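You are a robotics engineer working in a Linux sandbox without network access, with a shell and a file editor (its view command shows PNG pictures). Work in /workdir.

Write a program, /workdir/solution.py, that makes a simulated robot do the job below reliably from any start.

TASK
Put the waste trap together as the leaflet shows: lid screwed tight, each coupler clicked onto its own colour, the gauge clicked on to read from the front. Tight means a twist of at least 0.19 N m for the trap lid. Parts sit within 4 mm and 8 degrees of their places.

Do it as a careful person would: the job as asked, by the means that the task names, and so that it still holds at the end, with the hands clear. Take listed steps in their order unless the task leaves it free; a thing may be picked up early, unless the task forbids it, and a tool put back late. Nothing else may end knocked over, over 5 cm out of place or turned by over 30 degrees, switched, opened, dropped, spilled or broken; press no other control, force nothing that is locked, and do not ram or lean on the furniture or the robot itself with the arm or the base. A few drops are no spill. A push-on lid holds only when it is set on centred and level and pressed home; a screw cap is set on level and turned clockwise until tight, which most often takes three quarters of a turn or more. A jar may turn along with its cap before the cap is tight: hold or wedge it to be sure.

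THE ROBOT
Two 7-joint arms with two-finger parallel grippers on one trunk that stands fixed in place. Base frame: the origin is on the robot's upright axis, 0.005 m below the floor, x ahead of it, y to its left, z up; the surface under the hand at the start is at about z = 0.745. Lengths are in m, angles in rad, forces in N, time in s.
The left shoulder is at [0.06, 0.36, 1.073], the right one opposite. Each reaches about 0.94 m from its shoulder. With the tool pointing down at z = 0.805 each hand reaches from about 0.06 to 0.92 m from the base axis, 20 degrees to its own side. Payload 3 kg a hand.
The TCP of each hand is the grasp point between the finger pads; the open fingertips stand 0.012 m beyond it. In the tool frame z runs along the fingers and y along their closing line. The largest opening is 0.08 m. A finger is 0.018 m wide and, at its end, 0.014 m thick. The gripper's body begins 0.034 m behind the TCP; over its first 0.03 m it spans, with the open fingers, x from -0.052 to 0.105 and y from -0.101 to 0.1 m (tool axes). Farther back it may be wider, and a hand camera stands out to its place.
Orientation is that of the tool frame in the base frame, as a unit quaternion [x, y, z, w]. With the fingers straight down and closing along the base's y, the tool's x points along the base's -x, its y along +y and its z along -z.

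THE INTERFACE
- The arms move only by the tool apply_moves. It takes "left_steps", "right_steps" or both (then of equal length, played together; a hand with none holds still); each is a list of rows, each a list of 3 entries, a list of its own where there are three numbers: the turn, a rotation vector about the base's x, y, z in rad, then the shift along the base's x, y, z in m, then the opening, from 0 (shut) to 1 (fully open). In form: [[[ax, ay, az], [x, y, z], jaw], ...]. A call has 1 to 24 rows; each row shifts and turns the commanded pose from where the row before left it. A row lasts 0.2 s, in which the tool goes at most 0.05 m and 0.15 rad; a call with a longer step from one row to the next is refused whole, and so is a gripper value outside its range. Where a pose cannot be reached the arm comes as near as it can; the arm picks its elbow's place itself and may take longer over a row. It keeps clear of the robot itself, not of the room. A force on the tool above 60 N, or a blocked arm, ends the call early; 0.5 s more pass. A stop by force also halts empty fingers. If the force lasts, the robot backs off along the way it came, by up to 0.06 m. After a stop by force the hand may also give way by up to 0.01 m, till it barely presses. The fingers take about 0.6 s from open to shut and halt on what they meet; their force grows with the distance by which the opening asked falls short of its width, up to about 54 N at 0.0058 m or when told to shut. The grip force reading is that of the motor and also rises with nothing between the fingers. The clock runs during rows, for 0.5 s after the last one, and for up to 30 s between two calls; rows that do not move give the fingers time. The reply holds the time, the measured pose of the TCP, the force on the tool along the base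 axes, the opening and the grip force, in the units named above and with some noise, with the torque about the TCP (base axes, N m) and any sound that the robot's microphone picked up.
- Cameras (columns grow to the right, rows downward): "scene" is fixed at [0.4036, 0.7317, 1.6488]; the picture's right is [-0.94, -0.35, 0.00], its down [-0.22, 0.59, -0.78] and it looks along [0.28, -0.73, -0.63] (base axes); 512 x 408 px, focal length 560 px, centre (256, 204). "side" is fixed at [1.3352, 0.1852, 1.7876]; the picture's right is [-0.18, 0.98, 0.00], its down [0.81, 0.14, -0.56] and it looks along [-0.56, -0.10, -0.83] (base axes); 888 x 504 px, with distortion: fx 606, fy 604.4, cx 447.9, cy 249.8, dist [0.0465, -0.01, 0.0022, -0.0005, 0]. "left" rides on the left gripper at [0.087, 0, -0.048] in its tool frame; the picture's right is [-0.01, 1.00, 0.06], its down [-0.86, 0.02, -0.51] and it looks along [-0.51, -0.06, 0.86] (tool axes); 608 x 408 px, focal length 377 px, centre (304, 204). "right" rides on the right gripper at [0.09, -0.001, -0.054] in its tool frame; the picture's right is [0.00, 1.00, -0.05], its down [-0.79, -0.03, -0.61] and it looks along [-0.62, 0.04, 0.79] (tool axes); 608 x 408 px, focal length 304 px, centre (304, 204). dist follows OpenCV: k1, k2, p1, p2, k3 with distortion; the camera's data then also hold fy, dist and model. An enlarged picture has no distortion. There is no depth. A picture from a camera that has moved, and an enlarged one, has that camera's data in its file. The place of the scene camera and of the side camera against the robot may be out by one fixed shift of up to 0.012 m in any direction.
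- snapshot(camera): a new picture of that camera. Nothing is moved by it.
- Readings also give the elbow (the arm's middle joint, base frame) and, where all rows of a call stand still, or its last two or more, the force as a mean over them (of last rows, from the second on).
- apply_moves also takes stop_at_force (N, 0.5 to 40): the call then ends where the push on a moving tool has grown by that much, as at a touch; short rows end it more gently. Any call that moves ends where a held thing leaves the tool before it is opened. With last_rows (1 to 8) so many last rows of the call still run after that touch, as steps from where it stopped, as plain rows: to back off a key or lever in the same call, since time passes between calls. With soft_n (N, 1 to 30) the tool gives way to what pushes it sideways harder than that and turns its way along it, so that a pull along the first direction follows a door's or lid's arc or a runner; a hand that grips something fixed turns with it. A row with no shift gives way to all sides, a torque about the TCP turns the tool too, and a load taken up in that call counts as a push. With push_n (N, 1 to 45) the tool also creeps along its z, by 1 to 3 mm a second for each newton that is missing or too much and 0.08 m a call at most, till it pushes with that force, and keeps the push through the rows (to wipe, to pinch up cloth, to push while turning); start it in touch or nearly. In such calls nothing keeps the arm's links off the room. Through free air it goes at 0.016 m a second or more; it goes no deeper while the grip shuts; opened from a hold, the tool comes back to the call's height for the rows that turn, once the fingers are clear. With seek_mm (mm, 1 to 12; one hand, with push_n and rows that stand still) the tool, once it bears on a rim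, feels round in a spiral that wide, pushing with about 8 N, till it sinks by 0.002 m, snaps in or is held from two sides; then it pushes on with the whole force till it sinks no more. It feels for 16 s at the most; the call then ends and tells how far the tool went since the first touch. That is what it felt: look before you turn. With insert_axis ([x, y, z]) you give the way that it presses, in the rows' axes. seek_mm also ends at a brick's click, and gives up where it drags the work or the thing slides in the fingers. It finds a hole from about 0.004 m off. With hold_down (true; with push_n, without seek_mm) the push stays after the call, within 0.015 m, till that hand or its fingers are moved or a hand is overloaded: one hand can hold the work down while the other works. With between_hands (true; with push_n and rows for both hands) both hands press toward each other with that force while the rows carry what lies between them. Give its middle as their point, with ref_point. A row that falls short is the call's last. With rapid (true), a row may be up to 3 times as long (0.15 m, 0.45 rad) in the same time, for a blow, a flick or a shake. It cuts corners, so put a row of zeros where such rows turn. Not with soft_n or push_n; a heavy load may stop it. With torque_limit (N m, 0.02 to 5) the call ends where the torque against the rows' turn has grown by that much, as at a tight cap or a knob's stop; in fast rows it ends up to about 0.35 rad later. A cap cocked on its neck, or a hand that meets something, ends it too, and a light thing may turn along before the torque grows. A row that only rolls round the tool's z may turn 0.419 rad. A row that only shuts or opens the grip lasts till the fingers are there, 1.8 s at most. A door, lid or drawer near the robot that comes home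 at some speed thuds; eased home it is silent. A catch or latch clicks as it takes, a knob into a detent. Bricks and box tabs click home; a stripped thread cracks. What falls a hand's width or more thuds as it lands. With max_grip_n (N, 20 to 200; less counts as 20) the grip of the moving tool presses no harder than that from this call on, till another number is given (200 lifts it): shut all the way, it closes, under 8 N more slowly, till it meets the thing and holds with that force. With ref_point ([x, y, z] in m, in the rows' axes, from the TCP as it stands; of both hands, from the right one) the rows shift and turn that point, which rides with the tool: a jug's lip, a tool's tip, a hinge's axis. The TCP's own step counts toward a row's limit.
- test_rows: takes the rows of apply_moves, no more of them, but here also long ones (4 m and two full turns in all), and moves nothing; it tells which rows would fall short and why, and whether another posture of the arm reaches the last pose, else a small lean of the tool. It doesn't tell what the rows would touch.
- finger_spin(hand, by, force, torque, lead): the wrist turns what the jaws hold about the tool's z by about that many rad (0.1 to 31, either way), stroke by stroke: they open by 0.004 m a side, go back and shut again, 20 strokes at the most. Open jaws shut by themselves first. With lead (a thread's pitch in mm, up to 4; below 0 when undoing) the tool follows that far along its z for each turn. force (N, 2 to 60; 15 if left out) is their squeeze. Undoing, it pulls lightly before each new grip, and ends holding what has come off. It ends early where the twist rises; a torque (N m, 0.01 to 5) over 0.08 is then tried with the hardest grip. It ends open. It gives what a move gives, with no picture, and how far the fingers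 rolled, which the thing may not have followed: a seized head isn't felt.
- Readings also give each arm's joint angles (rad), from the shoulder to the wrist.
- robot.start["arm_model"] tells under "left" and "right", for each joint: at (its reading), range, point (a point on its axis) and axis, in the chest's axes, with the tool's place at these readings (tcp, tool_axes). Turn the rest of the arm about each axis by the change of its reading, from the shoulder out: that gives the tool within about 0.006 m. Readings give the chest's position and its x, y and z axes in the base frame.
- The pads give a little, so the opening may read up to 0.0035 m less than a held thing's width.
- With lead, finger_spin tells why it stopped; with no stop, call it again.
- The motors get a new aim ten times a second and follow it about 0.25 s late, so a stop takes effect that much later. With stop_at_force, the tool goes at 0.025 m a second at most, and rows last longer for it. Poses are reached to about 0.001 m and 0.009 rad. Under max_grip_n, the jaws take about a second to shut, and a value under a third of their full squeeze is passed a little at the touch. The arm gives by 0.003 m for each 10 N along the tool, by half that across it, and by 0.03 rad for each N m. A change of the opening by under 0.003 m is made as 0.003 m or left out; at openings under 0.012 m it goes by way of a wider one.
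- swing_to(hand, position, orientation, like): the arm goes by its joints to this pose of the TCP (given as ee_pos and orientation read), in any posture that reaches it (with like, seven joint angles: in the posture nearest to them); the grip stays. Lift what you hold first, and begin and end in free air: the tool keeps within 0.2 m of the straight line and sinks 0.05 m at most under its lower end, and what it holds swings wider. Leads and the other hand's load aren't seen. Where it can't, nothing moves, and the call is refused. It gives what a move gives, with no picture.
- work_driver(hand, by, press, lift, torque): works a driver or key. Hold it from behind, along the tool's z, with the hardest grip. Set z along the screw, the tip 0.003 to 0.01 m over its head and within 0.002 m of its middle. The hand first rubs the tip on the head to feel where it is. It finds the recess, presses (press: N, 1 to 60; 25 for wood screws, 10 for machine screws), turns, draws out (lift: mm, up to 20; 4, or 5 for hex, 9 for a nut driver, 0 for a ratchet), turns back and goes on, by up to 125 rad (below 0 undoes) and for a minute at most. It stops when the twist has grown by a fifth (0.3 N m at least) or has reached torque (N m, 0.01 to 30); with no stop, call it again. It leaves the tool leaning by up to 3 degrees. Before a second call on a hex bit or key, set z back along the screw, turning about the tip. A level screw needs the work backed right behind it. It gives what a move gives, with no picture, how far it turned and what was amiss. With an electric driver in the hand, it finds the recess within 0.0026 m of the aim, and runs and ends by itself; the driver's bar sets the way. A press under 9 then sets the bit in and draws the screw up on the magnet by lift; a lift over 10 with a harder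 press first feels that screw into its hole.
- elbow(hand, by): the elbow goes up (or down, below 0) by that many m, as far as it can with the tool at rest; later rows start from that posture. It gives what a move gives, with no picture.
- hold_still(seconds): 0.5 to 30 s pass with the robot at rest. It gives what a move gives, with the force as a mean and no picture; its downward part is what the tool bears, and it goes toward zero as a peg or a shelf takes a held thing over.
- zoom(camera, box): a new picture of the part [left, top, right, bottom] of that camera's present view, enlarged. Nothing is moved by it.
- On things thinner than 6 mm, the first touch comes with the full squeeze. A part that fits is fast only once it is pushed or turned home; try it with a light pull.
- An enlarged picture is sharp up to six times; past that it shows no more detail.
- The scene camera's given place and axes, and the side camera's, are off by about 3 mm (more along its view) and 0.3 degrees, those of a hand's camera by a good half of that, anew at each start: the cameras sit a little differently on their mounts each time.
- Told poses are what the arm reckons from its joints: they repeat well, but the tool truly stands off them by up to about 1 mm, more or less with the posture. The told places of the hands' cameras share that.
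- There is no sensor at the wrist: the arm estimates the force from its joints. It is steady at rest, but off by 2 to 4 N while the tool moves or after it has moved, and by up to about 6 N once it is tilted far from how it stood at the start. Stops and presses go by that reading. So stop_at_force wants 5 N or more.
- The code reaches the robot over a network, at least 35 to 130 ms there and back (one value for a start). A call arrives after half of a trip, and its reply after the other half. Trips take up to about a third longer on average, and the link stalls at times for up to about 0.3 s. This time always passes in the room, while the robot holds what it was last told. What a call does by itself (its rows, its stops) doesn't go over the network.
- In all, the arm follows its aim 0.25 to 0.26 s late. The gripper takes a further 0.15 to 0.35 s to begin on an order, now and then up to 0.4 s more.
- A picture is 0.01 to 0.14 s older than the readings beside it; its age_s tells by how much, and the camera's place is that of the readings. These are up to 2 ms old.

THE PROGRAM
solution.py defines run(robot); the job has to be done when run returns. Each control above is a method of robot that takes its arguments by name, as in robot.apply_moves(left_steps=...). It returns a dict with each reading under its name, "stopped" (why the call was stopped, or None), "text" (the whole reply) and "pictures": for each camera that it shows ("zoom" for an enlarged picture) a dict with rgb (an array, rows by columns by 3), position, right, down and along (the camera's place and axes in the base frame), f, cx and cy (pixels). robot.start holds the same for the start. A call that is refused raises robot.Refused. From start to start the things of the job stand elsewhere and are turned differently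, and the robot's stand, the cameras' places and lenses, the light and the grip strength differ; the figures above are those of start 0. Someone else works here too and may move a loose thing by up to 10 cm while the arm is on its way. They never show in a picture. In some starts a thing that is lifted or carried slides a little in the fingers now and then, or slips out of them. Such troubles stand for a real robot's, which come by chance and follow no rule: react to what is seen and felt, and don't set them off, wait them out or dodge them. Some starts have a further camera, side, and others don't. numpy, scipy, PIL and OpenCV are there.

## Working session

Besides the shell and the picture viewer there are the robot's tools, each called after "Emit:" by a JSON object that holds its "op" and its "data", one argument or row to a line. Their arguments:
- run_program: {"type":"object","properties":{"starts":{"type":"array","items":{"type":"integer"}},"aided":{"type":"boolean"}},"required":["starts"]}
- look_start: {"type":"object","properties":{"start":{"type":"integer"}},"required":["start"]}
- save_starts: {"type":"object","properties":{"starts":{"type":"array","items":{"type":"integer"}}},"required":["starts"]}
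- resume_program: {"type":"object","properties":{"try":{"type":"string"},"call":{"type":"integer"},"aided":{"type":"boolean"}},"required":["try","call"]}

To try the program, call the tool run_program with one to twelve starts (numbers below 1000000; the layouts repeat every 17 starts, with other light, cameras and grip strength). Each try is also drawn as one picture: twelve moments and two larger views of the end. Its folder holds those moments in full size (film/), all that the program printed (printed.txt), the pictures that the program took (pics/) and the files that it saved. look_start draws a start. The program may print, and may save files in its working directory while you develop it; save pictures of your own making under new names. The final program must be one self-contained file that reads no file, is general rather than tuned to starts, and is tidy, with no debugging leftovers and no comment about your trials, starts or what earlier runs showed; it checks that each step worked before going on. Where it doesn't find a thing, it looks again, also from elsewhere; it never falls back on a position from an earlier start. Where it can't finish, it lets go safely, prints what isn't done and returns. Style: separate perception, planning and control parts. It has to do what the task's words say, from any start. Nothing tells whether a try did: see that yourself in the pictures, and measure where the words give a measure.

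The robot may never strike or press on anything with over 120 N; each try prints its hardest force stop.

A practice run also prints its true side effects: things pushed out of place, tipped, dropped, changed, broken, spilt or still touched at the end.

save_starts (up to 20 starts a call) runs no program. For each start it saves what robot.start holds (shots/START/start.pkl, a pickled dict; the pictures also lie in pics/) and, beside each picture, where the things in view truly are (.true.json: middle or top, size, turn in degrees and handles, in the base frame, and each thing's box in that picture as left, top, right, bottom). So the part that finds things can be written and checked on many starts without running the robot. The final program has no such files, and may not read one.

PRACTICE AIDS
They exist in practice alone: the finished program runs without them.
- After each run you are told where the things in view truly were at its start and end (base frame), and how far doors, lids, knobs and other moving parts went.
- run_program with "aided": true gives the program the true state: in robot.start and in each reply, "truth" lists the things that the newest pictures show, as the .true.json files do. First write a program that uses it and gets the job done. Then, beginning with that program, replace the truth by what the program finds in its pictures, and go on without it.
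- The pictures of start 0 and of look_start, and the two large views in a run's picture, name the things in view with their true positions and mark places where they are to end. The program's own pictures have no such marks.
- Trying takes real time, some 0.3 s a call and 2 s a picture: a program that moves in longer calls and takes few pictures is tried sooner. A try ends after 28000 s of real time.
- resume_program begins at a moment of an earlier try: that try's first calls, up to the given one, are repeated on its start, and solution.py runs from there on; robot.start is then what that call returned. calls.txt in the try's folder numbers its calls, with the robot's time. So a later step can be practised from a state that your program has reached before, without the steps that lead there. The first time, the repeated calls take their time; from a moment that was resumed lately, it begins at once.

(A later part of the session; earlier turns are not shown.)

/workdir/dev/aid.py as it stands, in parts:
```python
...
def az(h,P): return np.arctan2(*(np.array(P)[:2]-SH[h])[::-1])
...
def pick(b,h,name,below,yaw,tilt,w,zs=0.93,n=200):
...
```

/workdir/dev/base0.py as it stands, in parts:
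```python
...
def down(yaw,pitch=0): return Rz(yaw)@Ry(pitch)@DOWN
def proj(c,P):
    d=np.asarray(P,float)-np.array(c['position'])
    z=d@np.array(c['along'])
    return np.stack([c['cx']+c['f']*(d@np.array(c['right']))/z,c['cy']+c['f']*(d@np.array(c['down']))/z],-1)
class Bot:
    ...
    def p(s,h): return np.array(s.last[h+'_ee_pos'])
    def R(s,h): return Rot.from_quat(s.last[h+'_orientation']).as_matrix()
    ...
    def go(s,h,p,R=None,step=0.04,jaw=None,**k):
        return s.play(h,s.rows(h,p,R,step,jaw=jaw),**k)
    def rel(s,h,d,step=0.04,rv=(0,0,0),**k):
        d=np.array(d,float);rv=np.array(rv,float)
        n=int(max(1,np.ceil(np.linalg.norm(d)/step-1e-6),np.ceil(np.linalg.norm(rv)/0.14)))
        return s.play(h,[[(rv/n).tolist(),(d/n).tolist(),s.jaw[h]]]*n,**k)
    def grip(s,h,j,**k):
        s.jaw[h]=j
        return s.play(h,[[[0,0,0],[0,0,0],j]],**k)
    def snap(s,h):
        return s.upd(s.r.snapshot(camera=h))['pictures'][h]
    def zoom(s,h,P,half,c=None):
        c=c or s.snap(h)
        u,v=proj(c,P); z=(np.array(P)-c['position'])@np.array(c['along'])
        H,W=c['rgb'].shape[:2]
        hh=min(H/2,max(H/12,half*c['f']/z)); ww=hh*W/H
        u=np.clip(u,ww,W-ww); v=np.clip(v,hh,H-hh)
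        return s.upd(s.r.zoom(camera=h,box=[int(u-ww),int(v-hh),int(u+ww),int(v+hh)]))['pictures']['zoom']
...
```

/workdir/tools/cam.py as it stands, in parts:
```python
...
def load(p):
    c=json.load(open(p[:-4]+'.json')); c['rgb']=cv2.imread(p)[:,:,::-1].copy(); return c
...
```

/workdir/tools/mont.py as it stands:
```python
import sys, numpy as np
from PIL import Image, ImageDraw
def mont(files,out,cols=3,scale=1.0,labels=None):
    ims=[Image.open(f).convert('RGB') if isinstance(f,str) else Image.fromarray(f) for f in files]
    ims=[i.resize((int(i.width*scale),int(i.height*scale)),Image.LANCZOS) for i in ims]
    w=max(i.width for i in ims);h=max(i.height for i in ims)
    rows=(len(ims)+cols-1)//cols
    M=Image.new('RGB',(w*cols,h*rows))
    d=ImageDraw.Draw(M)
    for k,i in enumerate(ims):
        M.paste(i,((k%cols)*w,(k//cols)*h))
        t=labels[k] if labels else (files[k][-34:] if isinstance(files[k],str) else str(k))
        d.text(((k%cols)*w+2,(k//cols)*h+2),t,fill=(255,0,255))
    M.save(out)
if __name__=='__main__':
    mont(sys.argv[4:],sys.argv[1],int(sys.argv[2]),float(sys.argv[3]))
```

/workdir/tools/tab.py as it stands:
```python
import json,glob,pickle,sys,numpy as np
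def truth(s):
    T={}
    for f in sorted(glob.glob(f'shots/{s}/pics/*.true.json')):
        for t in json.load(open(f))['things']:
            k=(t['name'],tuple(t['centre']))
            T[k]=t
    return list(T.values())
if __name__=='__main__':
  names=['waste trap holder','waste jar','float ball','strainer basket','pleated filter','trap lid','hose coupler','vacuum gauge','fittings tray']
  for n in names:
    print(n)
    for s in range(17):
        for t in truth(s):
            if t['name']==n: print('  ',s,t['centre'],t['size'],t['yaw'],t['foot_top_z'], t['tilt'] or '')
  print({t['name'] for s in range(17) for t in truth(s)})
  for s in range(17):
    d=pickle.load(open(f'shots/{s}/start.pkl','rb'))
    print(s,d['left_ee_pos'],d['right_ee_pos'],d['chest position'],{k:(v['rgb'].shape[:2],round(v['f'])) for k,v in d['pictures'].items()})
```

```bash
cd /workdir; cat > tmp/m.py <<'EOF'
import pickle,numpy as np,sys,glob
from scipy.spatial.transform import Rotation as Rot
np.set_printoptions(precision=3,suppress=True)
for s in sys.argv[1:]:
    d=pickle.load(open(f'shots/{s}/start.pkl','rb')); o=[]
    for h in('left','right'):
        c=d['pictures'][h];R=Rot.from_quat(d[h+'_orientation']).as_matrix();p=np.array(d[h+'_ee_pos'])
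        q=p-c['position'];z=q@c['along']
        o.append('%s al%s rt%s tcp(%d,%d)'%(R.T@-q,np.round(R.T@c['along'],2),np.round(R.T@c['right'],1),c['cx']+c['f']*(q@c['right'])/z,c['cy']+c['f']*(q@c['down'])/z))
    print(s,*o,list(d['pictures'])[3:],[k for k in d['pictures'] if 'dist' in d['pictures'][k]])
EOF
python3 tmp/m.py $(seq 0 16) | tr -s ' '
```

```text
0 [ 0.086 0. -0.049] al[-0.51 -0.06 0.86] rt[-0. 1. 0.1] tcp(319,422) [ 0.088 -0.001 -0.053] al[-0.62 0.04 0.79] rt[-0. 1. -0.1] tcp(298,321) ['side'] ['side']
1 [ 0.091 -0.003 -0.051] al[-0.6 0.04 0.8 ] rt[ 0. 1. -0.] tcp(305,351) [ 0.091 -0.001 -0.053] al[-0.54 0.06 0.84] rt[ 0.1 1. -0. ] tcp(281,379) ['side'] ['side']
2 [ 0.088 0. -0.053] al[-0.54 -0.04 0.84] rt[0. 1. 0.1] tcp(304,366) [ 0.082 0.006 -0.048] al[-0.61 -0.01 0.79] rt[-0. 1. 0.] tcp(286,340) ['side'] ['side']
3 [ 0.083 -0.004 -0.053] al[-0.6 0. 0.8] rt[0. 1. 0.] tcp(311,327) [ 0.087 0.001 -0.05 ] al[-0.51 0.03 0.86] rt[ 0.1 1. -0. ] tcp(282,388) ['side'] ['side']
4 [ 0.084 0.001 -0.049] al[-0.54 -0.04 0.84] rt[-0. 1. 0.] tcp(315,382) [ 0.089 0.005 -0.051] al[-0.62 -0.03 0.79] rt[-0. 1. -0.] tcp(301,332) ['side'] ['side']
5 [ 0.092 0.003 -0.053] al[-0.52 0.04 0.85] rt[-0.1 1. -0.1] tcp(300,386) [ 0.089 -0.005 -0.051] al[-0.61 0.04 0.79] rt[-0. 1. -0.1] tcp(323,360) ['side'] ['side']
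6 [ 0.084 0.005 -0.05 ] al[-0.62 0.02 0.79] rt[ 0. 1. -0.] tcp(275,343) [ 0.087 0. -0.05 ] al[-0.61 -0.01 0.79] rt[0. 1. 0.] tcp(299,351) ['side'] ['side']
7 [ 0.083 -0.002 -0.05 ] al[-0.56 -0.04 0.83] rt[0. 1. 0.1] tcp(309,351) [ 0.085 -0.004 -0.052] al[-0.63 0.02 0.78] rt[0.1 1. 0. ] tcp(301,315) ['side'] ['side']
8 [ 0.089 -0.001 -0.055] al[-0.61 0.06 0.79] rt[ 0.1 1. -0. ] tcp(281,340) [ 0.08 0.001 -0.047] al[-0.58 0.07 0.81] rt[0.1 1. 0. ] tcp(264,349) ['side'] ['side']
9 [ 0.092 0.005 -0.051] al[-0.61 0.06 0.79] rt[0.1 1. 0. ] tcp(250,344) [ 0.09 -0.001 -0.051] al[-0.59 0.02 0.81] rt[ 0. 1. -0.] tcp(301,352) ['side'] ['side']
10 [ 0.089 -0.005 -0.055] al[-0.6 -0.02 0.8 ] rt[-0.1 1. -0. ] tcp(337,333) [ 0.093 -0.002 -0.053] al[-0.59 0.05 0.8 ] rt[0.1 1. 0. ] tcp(275,367) ['side'] ['side']
11 [ 0.087 0.001 -0.053] al[-0.5 -0.05 0.86] rt[0.1 1. 0.1] tcp(298,380) [ 0.093 -0.005 -0.053] al[-0.51 -0.02 0.86] rt[-0.1 1. -0. ] tcp(341,375) ['side'] ['side']
12 [ 0.089 -0.005 -0.05 ] al[-0.57 0.01 0.82] rt[-0.1 1. -0.1] tcp(328,363) [ 0.083 0.002 -0.051] al[-0.61 0.01 0.8 ] rt[-0. 1. -0.] tcp(300,334) ['side'] ['side']
13 [ 0.089 -0.005 -0.051] al[-0.53 -0.02 0.85] rt[-0.1 1. -0. ] tcp(338,366) [ 0.088 -0.003 -0.05 ] al[-0.51 -0.03 0.86] rt[0.1 1. 0.1] tcp(306,420) ['side'] ['side']
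14 [ 0.085 -0.001 -0.049] al[-0.56 -0.04 0.83] rt[-0.1 1. 0. ] tcp(328,361) [ 0.085 0.005 -0.051] al[-0.5 -0.06 0.87] rt[-0.1 1. 0. ] tcp(309,372) ['side'] ['side']
15 [ 0.087 -0.004 -0.054] al[-0.53 0.07 0.85] rt[-0. 1. -0.1] tcp(309,377) [ 0.089 0.001 -0.047] al[-0.57 0.04 0.82] rt[-0. 1. -0.1] tcp(295,382) ['side'] ['side']
16 [ 0.091 0.002 -0.051] al[-0.56 -0.06 0.83] rt[-0.1 1. 0. ] tcp(322,362) [ 0.085 -0.005 -0.051] al[-0.51 -0.06 0.86] rt[-0. 1. 0.1] tcp(337,371) ['side'] ['side']
```

Emit:
{"op": "save_starts", "data": {
  "starts": [17,19,1000,20004,555555]
}}

```text
shots/17: start.pkl, pics/000_scene.true.json, pics/000_right.true.json, pics/000_left.true.json, pics/000_side.true.json
shots/19: start.pkl, pics/000_scene.true.json, pics/000_right.true.json, pics/000_left.true.json, pics/000_side.true.json
shots/1000: start.pkl, pics/000_scene.true.json, pics/000_right.true.json, pics/000_left.true.json, pics/000_side.true.json
shots/20004: start.pkl, pics/000_scene.true.json, pics/000_right.true.json, pics/000_left.true.json, pics/000_side.true.json
shots/555555: start.pkl, pics/000_scene.true.json, pics/000_right.true.json, pics/000_left.true.json, pics/000_side.true.json
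```

```bash
cd /workdir; python3 tmp/m.py 17 19 1000 20004 555555 | tr -s ' '; python3 - <<'EOF'
import sys; sys.path.insert(0,'tools')
from tab import truth
for s in [17,19,1000,20004,555555]:
    print(s,s%17,[(t['name'][-6:],t['centre'],t['size'][0],t['yaw']) for t in truth(s) if t['name'] in('waste trap holder','waste jar','vacuum gauge')])
EOF
```

```text
17 [ 0.09 -0. -0.052] al[-0.56 -0.03 0.83] rt[0. 1. 0.] tcp(306,366) [ 0.094 -0. -0.053] al[-0.51 -0.06 0.86] rt[-0. 1. 0.1] tcp(318,398) ['side'] ['side']
19 [ 0.087 0.003 -0.051] al[-0.58 -0. 0.82] rt[-0. 1. -0.] tcp(297,347) [ 0.091 -0.002 -0.051] al[-0.57 0.06 0.82] rt[ 0.1 1. -0. ] tcp(282,353) ['side'] ['side']
1000 [ 0.089 -0.003 -0.053] al[-0.57 0.04 0.82] rt[-0. 1. -0.1] tcp(314,368) [ 0.084 -0.001 -0.05 ] al[-0.58 0.03 0.81] rt[0.1 1. 0. ] tcp(285,364) ['side'] ['side']
20004 [ 0.085 0.003 -0.049] al[-0.52 0.03 0.85] rt[ 0. 1. -0.] tcp(272,401) [ 0.087 0. -0.053] al[-0.54 -0.02 0.84] rt[-0.1 1. -0. ] tcp(327,370) ['side'] ['side']
555555 [ 0.09 0.004 -0.052] al[-0.56 -0.07 0.83] rt[-0. 1. 0.1] tcp(308,362) [ 0.091 -0.003 -0.05 ] al[-0.61 0.03 0.79] rt[0.1 1. 0. ] tcp(291,331) ['side'] ['side']
17 0 [('holder', [0.792, -0.277, 0.779], 0.167, -84.0), ('te jar', [0.906, 0.068, 0.798], 0.055, -102.0), (' gauge', [0.727, -0.564, 0.764], 0.042, -105.0)]
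19 2 [('holder', [0.777, 0.228, 0.768], 0.162, -87.0), ('te jar', [0.768, 0.51, 0.787], 0.053, -79.0), (' gauge', [0.838, -0.119, 0.754], 0.041, -82.0)]
1000 14 [('holder', [0.833, -0.186, 0.782], 0.165, -78.0), ('te jar', [0.896, 0.117, 0.8], 0.054, -98.0), (' gauge', [0.769, -0.482, 0.767], 0.042, -98.0)]
20004 12 [('holder', [0.831, -0.145, 0.779], 0.167, -76.0), ('te jar', [0.912, 0.148, 0.798], 0.055, -99.0), (' gauge', [0.761, -0.456, 0.764], 0.042, -103.0)]
555555 12 [('holder', [0.831, -0.145, 0.779], 0.167, -76.0), ('te jar', [0.912, 0.148, 0.798], 0.055, -99.0), (' gauge', [0.761, -0.456, 0.764], 0.042, -103.0)]
```

```bash
cd /workdir; cat dev/base0.py dev/aid.py - > solution.py <<'EOF'
def run(robot):
    b=Bot(robot); b.say=lambda h,tag='': print(tag,b.last[h+'_width'],end=' ')
    c=robot.start['pictures']['side']; C=np.array(c['position']); h='right'
    b.go('left',[0.4,0.55,1.05])
    P=np.array([0.6,-0.1,1.05]); v=C-P; v/=np.linalg.norm(v); z=np.array([0,0,-1.])+v*v[2]; z/=np.linalg.norm(z)
    for R in (np.c_[-v,np.cross(z,-v),z],np.c_[np.cross(-v,z),-v,z]):
        b.go(h,P,R); b.go(h,P,R); cz=b.zoom('side',P-0.1*z,0.17); print(b.last['stopped'])
        g=cz['rgb'].copy(); Rm=b.R(h); ax=Rm[:,1] if abs(Rm[:,0]@v)>0.7 else Rm[:,0]
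        g=cv2.resize(g,None,fx=1.6,fy=1.6)
        for i in range(-12,13,2):
            for j in range(-26,3,2):
                u=proj(cz,b.p(h)+ax*i/100+Rm[:,2]*j/100)*1.6; cv2.circle(g,(int(u[0]),int(u[1])),3 if i%10==0 and j%10==0 else 1,(255,0,0) if i>=0 else (0,0,255),-1)
        cv2.imwrite('hand%d.png'%(abs(Rm[:,0]@v)>0.7),g[:,300:-300,::-1])
    b.go(h,[0.45,-0.4,1.05],down(0)); h='left'
    for name,below,w,n in (('hose coupler',0.014,0.016,200),('pleated filter',-0.003,0.033,20),('strainer basket',-0.003,0.05,30),('waste jar',0.02,0.055,200)):
        for tilt in (0.12,0.3,0.5):
            print(name,tilt,end=' ')
            pick(b,h,name,below,None,tilt,w,n=n,zs=0.9)
            b.rel(h,[0,0,-0.02],step=0.005); b.grip(h,min(1,(w+0.02)/0.08)); b.rel(h,[0,0,0.05])
EOF
```

```text
(no output)
```

Emit:
{"op": "run_program", "data": {
  "starts": [9],
  "aided": true
}}

```text
start 9: the program ran to its end; ended at 168 s after 154 calls; force stops 0; side effects: none; picture: runs/013_start9/film.png
truly, at the start (base frame, m): waste trap holder middle [0.73, 0.3, 0.767], turned -71.0 degrees; waste jar middle [0.69, 0.58, 0.785], turned -73.0 degrees; float ball middle [0.597, 0.442, 0.757], turned -76.0 degrees; strainer basket middle [0.717, 0.473, 0.762], turned -76.0 degrees; pleated filter middle [0.569, 0.549, 0.76], turned -76.0 degrees; trap lid middle [0.813, 0.039, 0.755], turned -77.0 degrees; hose coupler middle [0.694, 0.021, 0.753], turned -77.0 degrees; hose coupler middle [0.708, -0.037, 0.753], turned -77.0 degrees; vacuum gauge middle [0.823, -0.067, 0.753], turned -77.0 degrees; fittings tray middle [0.768, -0.023, 0.741], turned -77.0 degrees; jar tray middle [0.643, 0.511, 0.741], turned -76.0 degrees; blue plug middle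 [0.911, -0.205, 0.741], turned 99.0 degrees
truly, at the end (base frame, m): waste trap holder middle [0.73, 0.3, 0.767], turned -71.0 degrees; waste jar middle [0.694, 0.58, 0.785], turned -71.0 degrees; float ball middle [0.598, 0.443, 0.757], turned -76.0 degrees; strainer basket middle [0.719, 0.499, 0.762], turned -72.0 degrees; pleated filter middle [0.572, 0.55, 0.76], turned -76.0 degrees; trap lid middle [0.814, 0.04, 0.755], turned -77.0 degrees; hose coupler middle [0.693, 0.017, 0.753], turned -77.0 degrees; hose coupler middle [0.709, -0.035, 0.753], turned -77.0 degrees; vacuum gauge middle [0.823, -0.066, 0.753], turned -77.0 degrees; jar tray middle [0.644, 0.511, 0.741], turned -76.0 degrees
None
None
hose coupler 0.12 grip 0.0138    T hose coupler [0.693, 0.02, 0.773] -77.0 0 [0.758, 0.787] {}
   T hose coupler [0.708, -0.037, 0.753] -77.0 0 [0.739, 0.767] {}
hose coupler 0.3 grip 0.0138    T hose coupler [0.694, 0.02, 0.773] -77.0 0 [0.759, 0.787] {}
   T hose coupler [0.708, -0.037, 0.753] -77.0 0 [0.739, 0.767] {}
hose coupler 0.5 grip 0.0138    T hose coupler [0.694, 0.02, 0.773] -78.0 1 [0.758, 0.787] {}
   T hose coupler [0.71, -0.032, 0.753] -78.0 0 [0.739, 0.767] {}
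pleated filter 0.12 grip 0.0301    T pleated filter [0.569, 0.549, 0.78] -76.0 0 [0.759, 0.801] {}
pleated filter 0.3 grip 0.0301    T pleated filter [0.57, 0.549, 0.779] -76.0 0 [0.758, 0.8] {}
pleated filter 0.5 grip 0.0301    T pleated filter [0.57, 0.55, 0.779] -76.0 0 [0.758, 0.8] {}
strainer basket 0.12 grip 0.0453    T strainer basket [0.715, 0.472, 0.774] -75.0 2 [0.75, 0.799] {}
strainer basket 0.3 grip 0.0076    T strainer basket [0.716, 0.493, 0.78] -72.0 3 [0.755, 0.805] {}
strainer basket 0.5 grip 0.0    T strainer basket [0.719, 0.499, 0.762] -72.0 0 [0.739, 0.785] {}
waste jar 0.12 grip 0.0515    T waste jar [0.694, 0.579, 0.806] -72.0 0 [0.759, 0.852] {}
waste jar 0.3 grip 0.0522    T waste jar [0.694, 0.58, 0.805] -71.0 0 [0.759, 0.852] {}
waste jar 0.5 grip 0.0515    T waste jar [0.693, 0.58, 0.805] -71.0 0 [0.758, 0.852] {}
```

```bash
cd /workdir; d=$(ls -d runs/* | tail -1); python3 tools/mont.py tmp/a.png 2 0.85 $d/hand?.png
```

```text
(no output)
```

View /workdir/tmp/a.png

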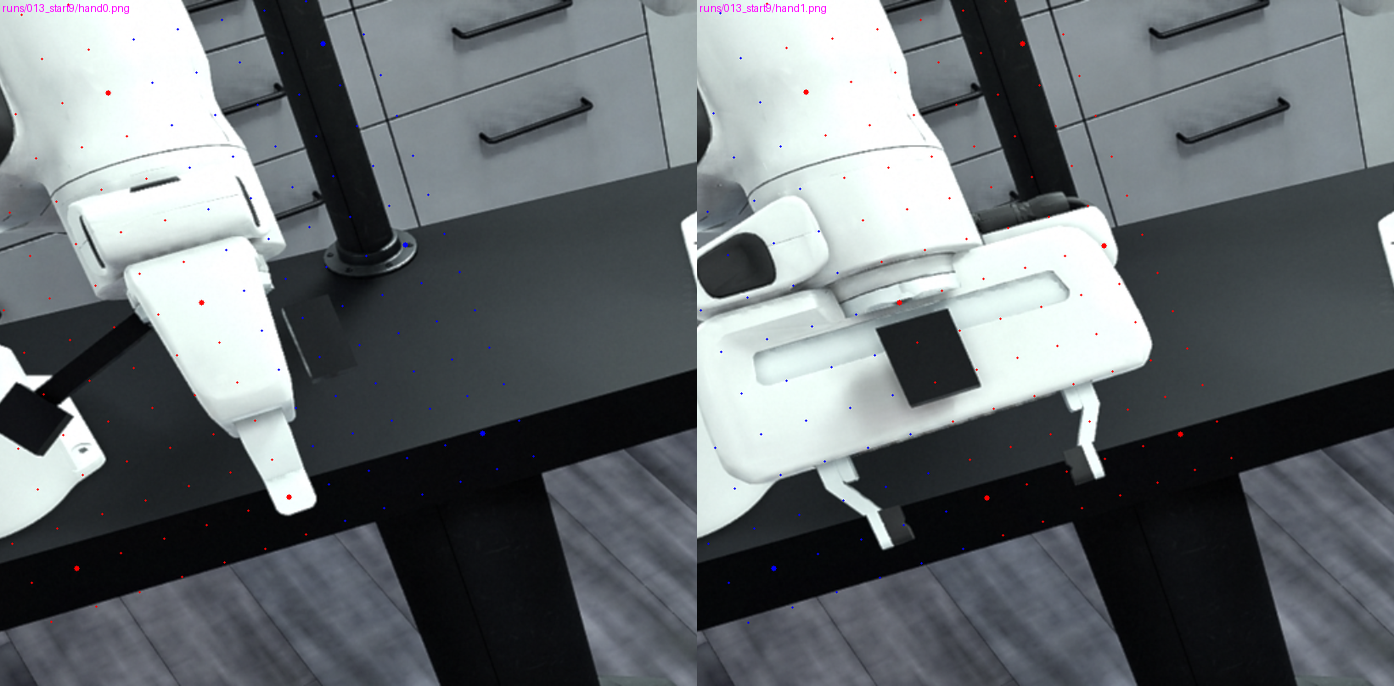

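```bash
cd /workdir; d=runs/013_start9; f=($d/pics/*_left.png); echo ${#f[@]}; python3 tools/mont.py tmp/a.png 5 0.5 ${f[@]:3:5} ${f[@]: -15:10}; ls $d/pics | grep png | tr '\n' ' '
```

```text
25
000_left.png 000_right.png 000_scene.png 000_side.png 004_side.png 005_zoom.png 009_side.png 010_zoom.png 014_side.png 018_left.png 022_left.png 028_side.png 032_left.png 036_left.png 042_side.png 046_left.png 050_left.png 056_side.png 060_left.png 065_left.png 071_side.png 074_left.png 079_left.png 085_side.png 088_left.png 093_left.png 099_side.png 102_left.png 107_left.png 113_side.png 116_left.png 121_left.png 127_side.png 130_left.png 135_left.png 140_side.png 144_left.png 149_left.png 154_side.png 158_left.png 162_left.png 168_side.png 171_left.png 176_left.png 
```

View /workdir/tmp/a.png

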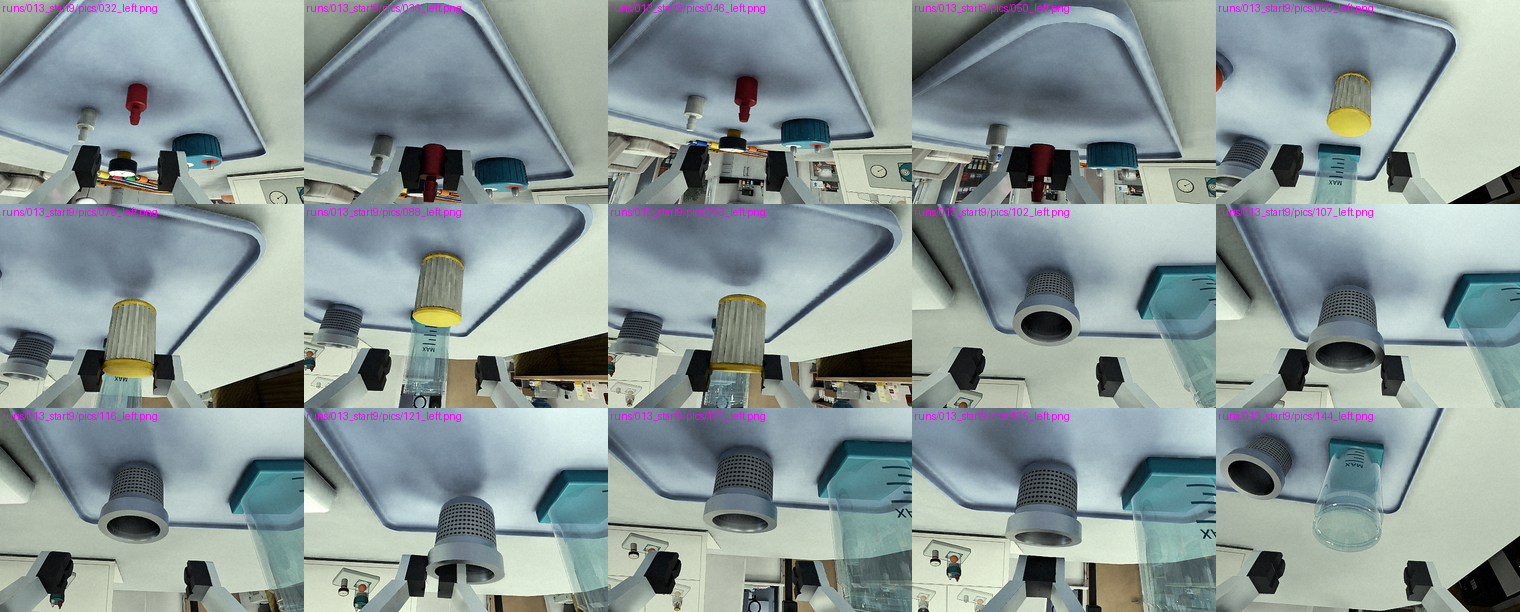

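```bash
cd /workdir; cat dev/base0.py dev/aid.py - > solution.py <<'EOF'
def run(robot):
    b=Bot(robot); D=[]
    def keep(tag,h,c): D.append(dict(tag=tag,hand=h,pic=c,p=b.p(h),R=b.R(h),w=b.last[h+'_width']))
    for pl,pr in (([0.6,0.5,1.08],[0.62,-0.17,1.08]),([0.62,0.17,1.08],[0.56,-0.5,1.08])):
        b.go('right',pr,down(az('right',pr)*0)); b.go('left',pl,down(0))
        for h in('left','right'): keep('over',h,b.snap(h))
    T={k:v[-1] for k,v in b.truth.items()}
    cs={tuple(t['centre']):t for t in b.truth['hose coupler']}
    cs=sorted(cs.values(),key=lambda t:-t['centre'][1]); T['red']=cs[0]; T['white']=cs[-1]
    L=T.get('waste trap leaflet')
    if L:
        print(L['centre'],L['size'],L['yaw'])
        h='left' if L['centre'][1]>0 else 'right'; P=np.array(L['centre']); y=az(h,P)
        b.go('right' if h=='left' else 'left',[0.45,-0.5 if h=='left' else 0.5,1.08])
        b.go(h,np.r_[P[:2]-0.33*np.array([np.cos(y),np.sin(y)]),1.02],down(y,-0.3)); keep('leaf',h,b.zoom(h,P,0.135))
    if T['waste trap holder']['centre'][1]>0.27:
        h='left'
        for n in ['waste trap holder','strainer basket','waste jar','pleated filter','float ball','red','white','trap lid','vacuum gauge']:
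            t=T[n]; P=np.array(t['centre'])
            if n=='vacuum gauge': b.go(h,[0.45,0.5,1.05],down(0)); h='right'
            y=az(h,P); far=n in('trap lid','vacuum gauge')
            V=[(0,0.2*far,(0.015,0.05,0.125)),(0,0.2*far,(0.015,-0.05,0.125)),(0,0.5,(-0.03,0,0.15))]
            if not far and n!='white': V+=[(-1.5,0,(0,0,0.125)),(-3.0,0,(0.01,0,0.125))]
            for dy,tl,o in V:
                R=down(y+dy,-tl); b.go(h,P-R@np.array(o),R)
                keep(n,h,b.zoom(h,P,max(t['size'])*0.72))
    pickle.dump((D,T),open('data.pkl','wb'))
EOF
```

```text
(no output)
```

Emit:
{"op": "run_program", "data": {
  "starts": [9,10],
  "aided": true
}}

```text
start 9: the program ran to its end; ended at 117 s after 126 calls; force stops 0; side effects: none; picture: runs/014_start9/film.png
truly, at the start (base frame, m): waste trap holder middle [0.73, 0.3, 0.767], turned -71.0 degrees; waste jar middle [0.69, 0.58, 0.785], turned -73.0 degrees; float ball middle [0.597, 0.442, 0.757], turned -76.0 degrees; strainer basket middle [0.717, 0.473, 0.762], turned -76.0 degrees; pleated filter middle [0.569, 0.549, 0.76], turned -76.0 degrees; trap lid middle [0.813, 0.039, 0.755], turned -77.0 degrees; hose coupler middle [0.694, 0.021, 0.753], turned -77.0 degrees; hose coupler middle [0.708, -0.037, 0.753], turned -77.0 degrees; vacuum gauge middle [0.823, -0.067, 0.753], turned -77.0 degrees; fittings tray middle [0.768, -0.023, 0.741], turned -77.0 degrees; jar tray middle [0.643, 0.511, 0.741], turned -76.0 degrees; blue plug middle [0.911, -0.205, 0.741], turned 99.0 degrees
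truly, at the end (base frame, m): waste trap holder middle [0.73, 0.3, 0.767], turned -71.0 degrees; waste jar middle [0.69, 0.58, 0.785], turned -73.0 degrees; float ball middle [0.597, 0.442, 0.757], turned -76.0 degrees; strainer basket middle [0.717, 0.473, 0.762], turned -76.0 degrees; pleated filter middle [0.569, 0.549, 0.76], turned -76.0 degrees; trap lid middle [0.813, 0.039, 0.755], turned -77.0 degrees; hose coupler middle [0.694, 0.021, 0.753], turned -77.0 degrees; hose coupler middle [0.708, -0.037, 0.753], turned -77.0 degrees; vacuum gauge middle [0.823, -0.067, 0.753], turned -77.0 degrees; fittings tray middle [0.768, -0.023, 0.741], turned -77.0 degrees; blue plug middle [0.911, -0.205, 0.741], turned 99.0 degrees; yellow plug middle [0.932, -0.183, 0.741], turned 100.0 degrees; blue plug middle [0.918, -0.23, 0.741], turned 98.0 degrees; red plug middle [0.952, -0.162, 0.741], turned -63.0 degrees; green plug middle [0.972, -0.14, 0.741], turned -70.0 degrees; yellow plug middle [0.946, -0.239, 0.741], turned -54.0 degrees

start 10: the program ran to its end; ended at 109 s after 126 calls; force stops 0; side effects: none; picture: runs/014_start10/film.png
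truly, at the start (base frame, m): waste trap holder middle [0.741, 0.271, 0.782], turned -41.0 degrees; waste jar middle [0.686, 0.614, 0.803], turned -73.0 degrees; float ball middle [0.593, 0.482, 0.771], turned -76.0 degrees; strainer basket middle [0.711, 0.511, 0.776], turned -76.0 degrees; pleated filter middle [0.568, 0.585, 0.774], turned -76.0 degrees; trap lid middle [0.811, 0.083, 0.769], turned -76.0 degrees; hose coupler middle [0.695, 0.065, 0.766], turned -76.0 degrees; hose coupler middle [0.708, 0.009, 0.766], turned -76.0 degrees; vacuum gauge middle [0.821, -0.018, 0.766], turned -76.0 degrees; fittings tray middle [0.768, 0.023, 0.752], turned -76.0 degrees; blue plug middle [0.899, -0.171, 0.753], turned 98.0 degrees; jar tray middle [0.639, 0.548, 0.752], turned -76.0 degrees; yellow plug middle [0.92, -0.149, 0.753], turned 100.0 degrees; red plug middle [0.94, -0.128, 0.753], turned -64.0 degrees; blue plug middle [0.905, -0.196, 0.753], turned 97.0 degrees; green plug middle [0.961, -0.107, 0.753], turned -74.0 degrees
truly, at the end (base frame, m): waste trap holder middle [0.741, 0.271, 0.782], turned -41.0 degrees; waste jar middle [0.686, 0.614, 0.803], turned -73.0 degrees; float ball middle [0.593, 0.482, 0.771], turned -76.0 degrees; strainer basket middle [0.711, 0.511, 0.776], turned -76.0 degrees; pleated filter middle [0.568, 0.585, 0.774], turned -76.0 degrees; trap lid middle [0.811, 0.083, 0.769], turned -76.0 degrees; hose coupler middle [0.695, 0.065, 0.766], turned -76.0 degrees; hose coupler middle [0.708, 0.009, 0.766], turned -76.0 degrees; vacuum gauge middle [0.821, -0.018, 0.766], turned -76.0 degrees; fittings tray middle [0.768, 0.023, 0.752], turned -76.0 degrees; blue plug middle [0.899, -0.171, 0.753], turned 98.0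 degrees; yellow plug middle [0.92, -0.149, 0.753], turned 100.0 degrees; red plug middle [0.94, -0.128, 0.753], turned -64.0 degrees; blue plug middle [0.905, -0.196, 0.753], turned 97.0 degrees; green plug middle [0.961, -0.107, 0.753], turned -74.0 degrees; orange plug middle [0.982, -0.085, 0.753], turned 100.0 degrees
```

```bash
cd /workdir; python3 - <<'EOF'
import sys,pickle; sys.path.insert(0,'tools')
from mont import mont
D,T=pickle.load(open('runs/014_start10/data.pkl','rb'))
J=[d['pic']['rgb'] for d in D if d['tag']=='waste jar']; H=[d['pic']['rgb'] for d in D if d['tag']=='over']
mont([J[0],J[2],J[4],H[0],H[1],H[2]],'tmp/a.png',3,0.85)
EOF
```

```text
(no output)
```

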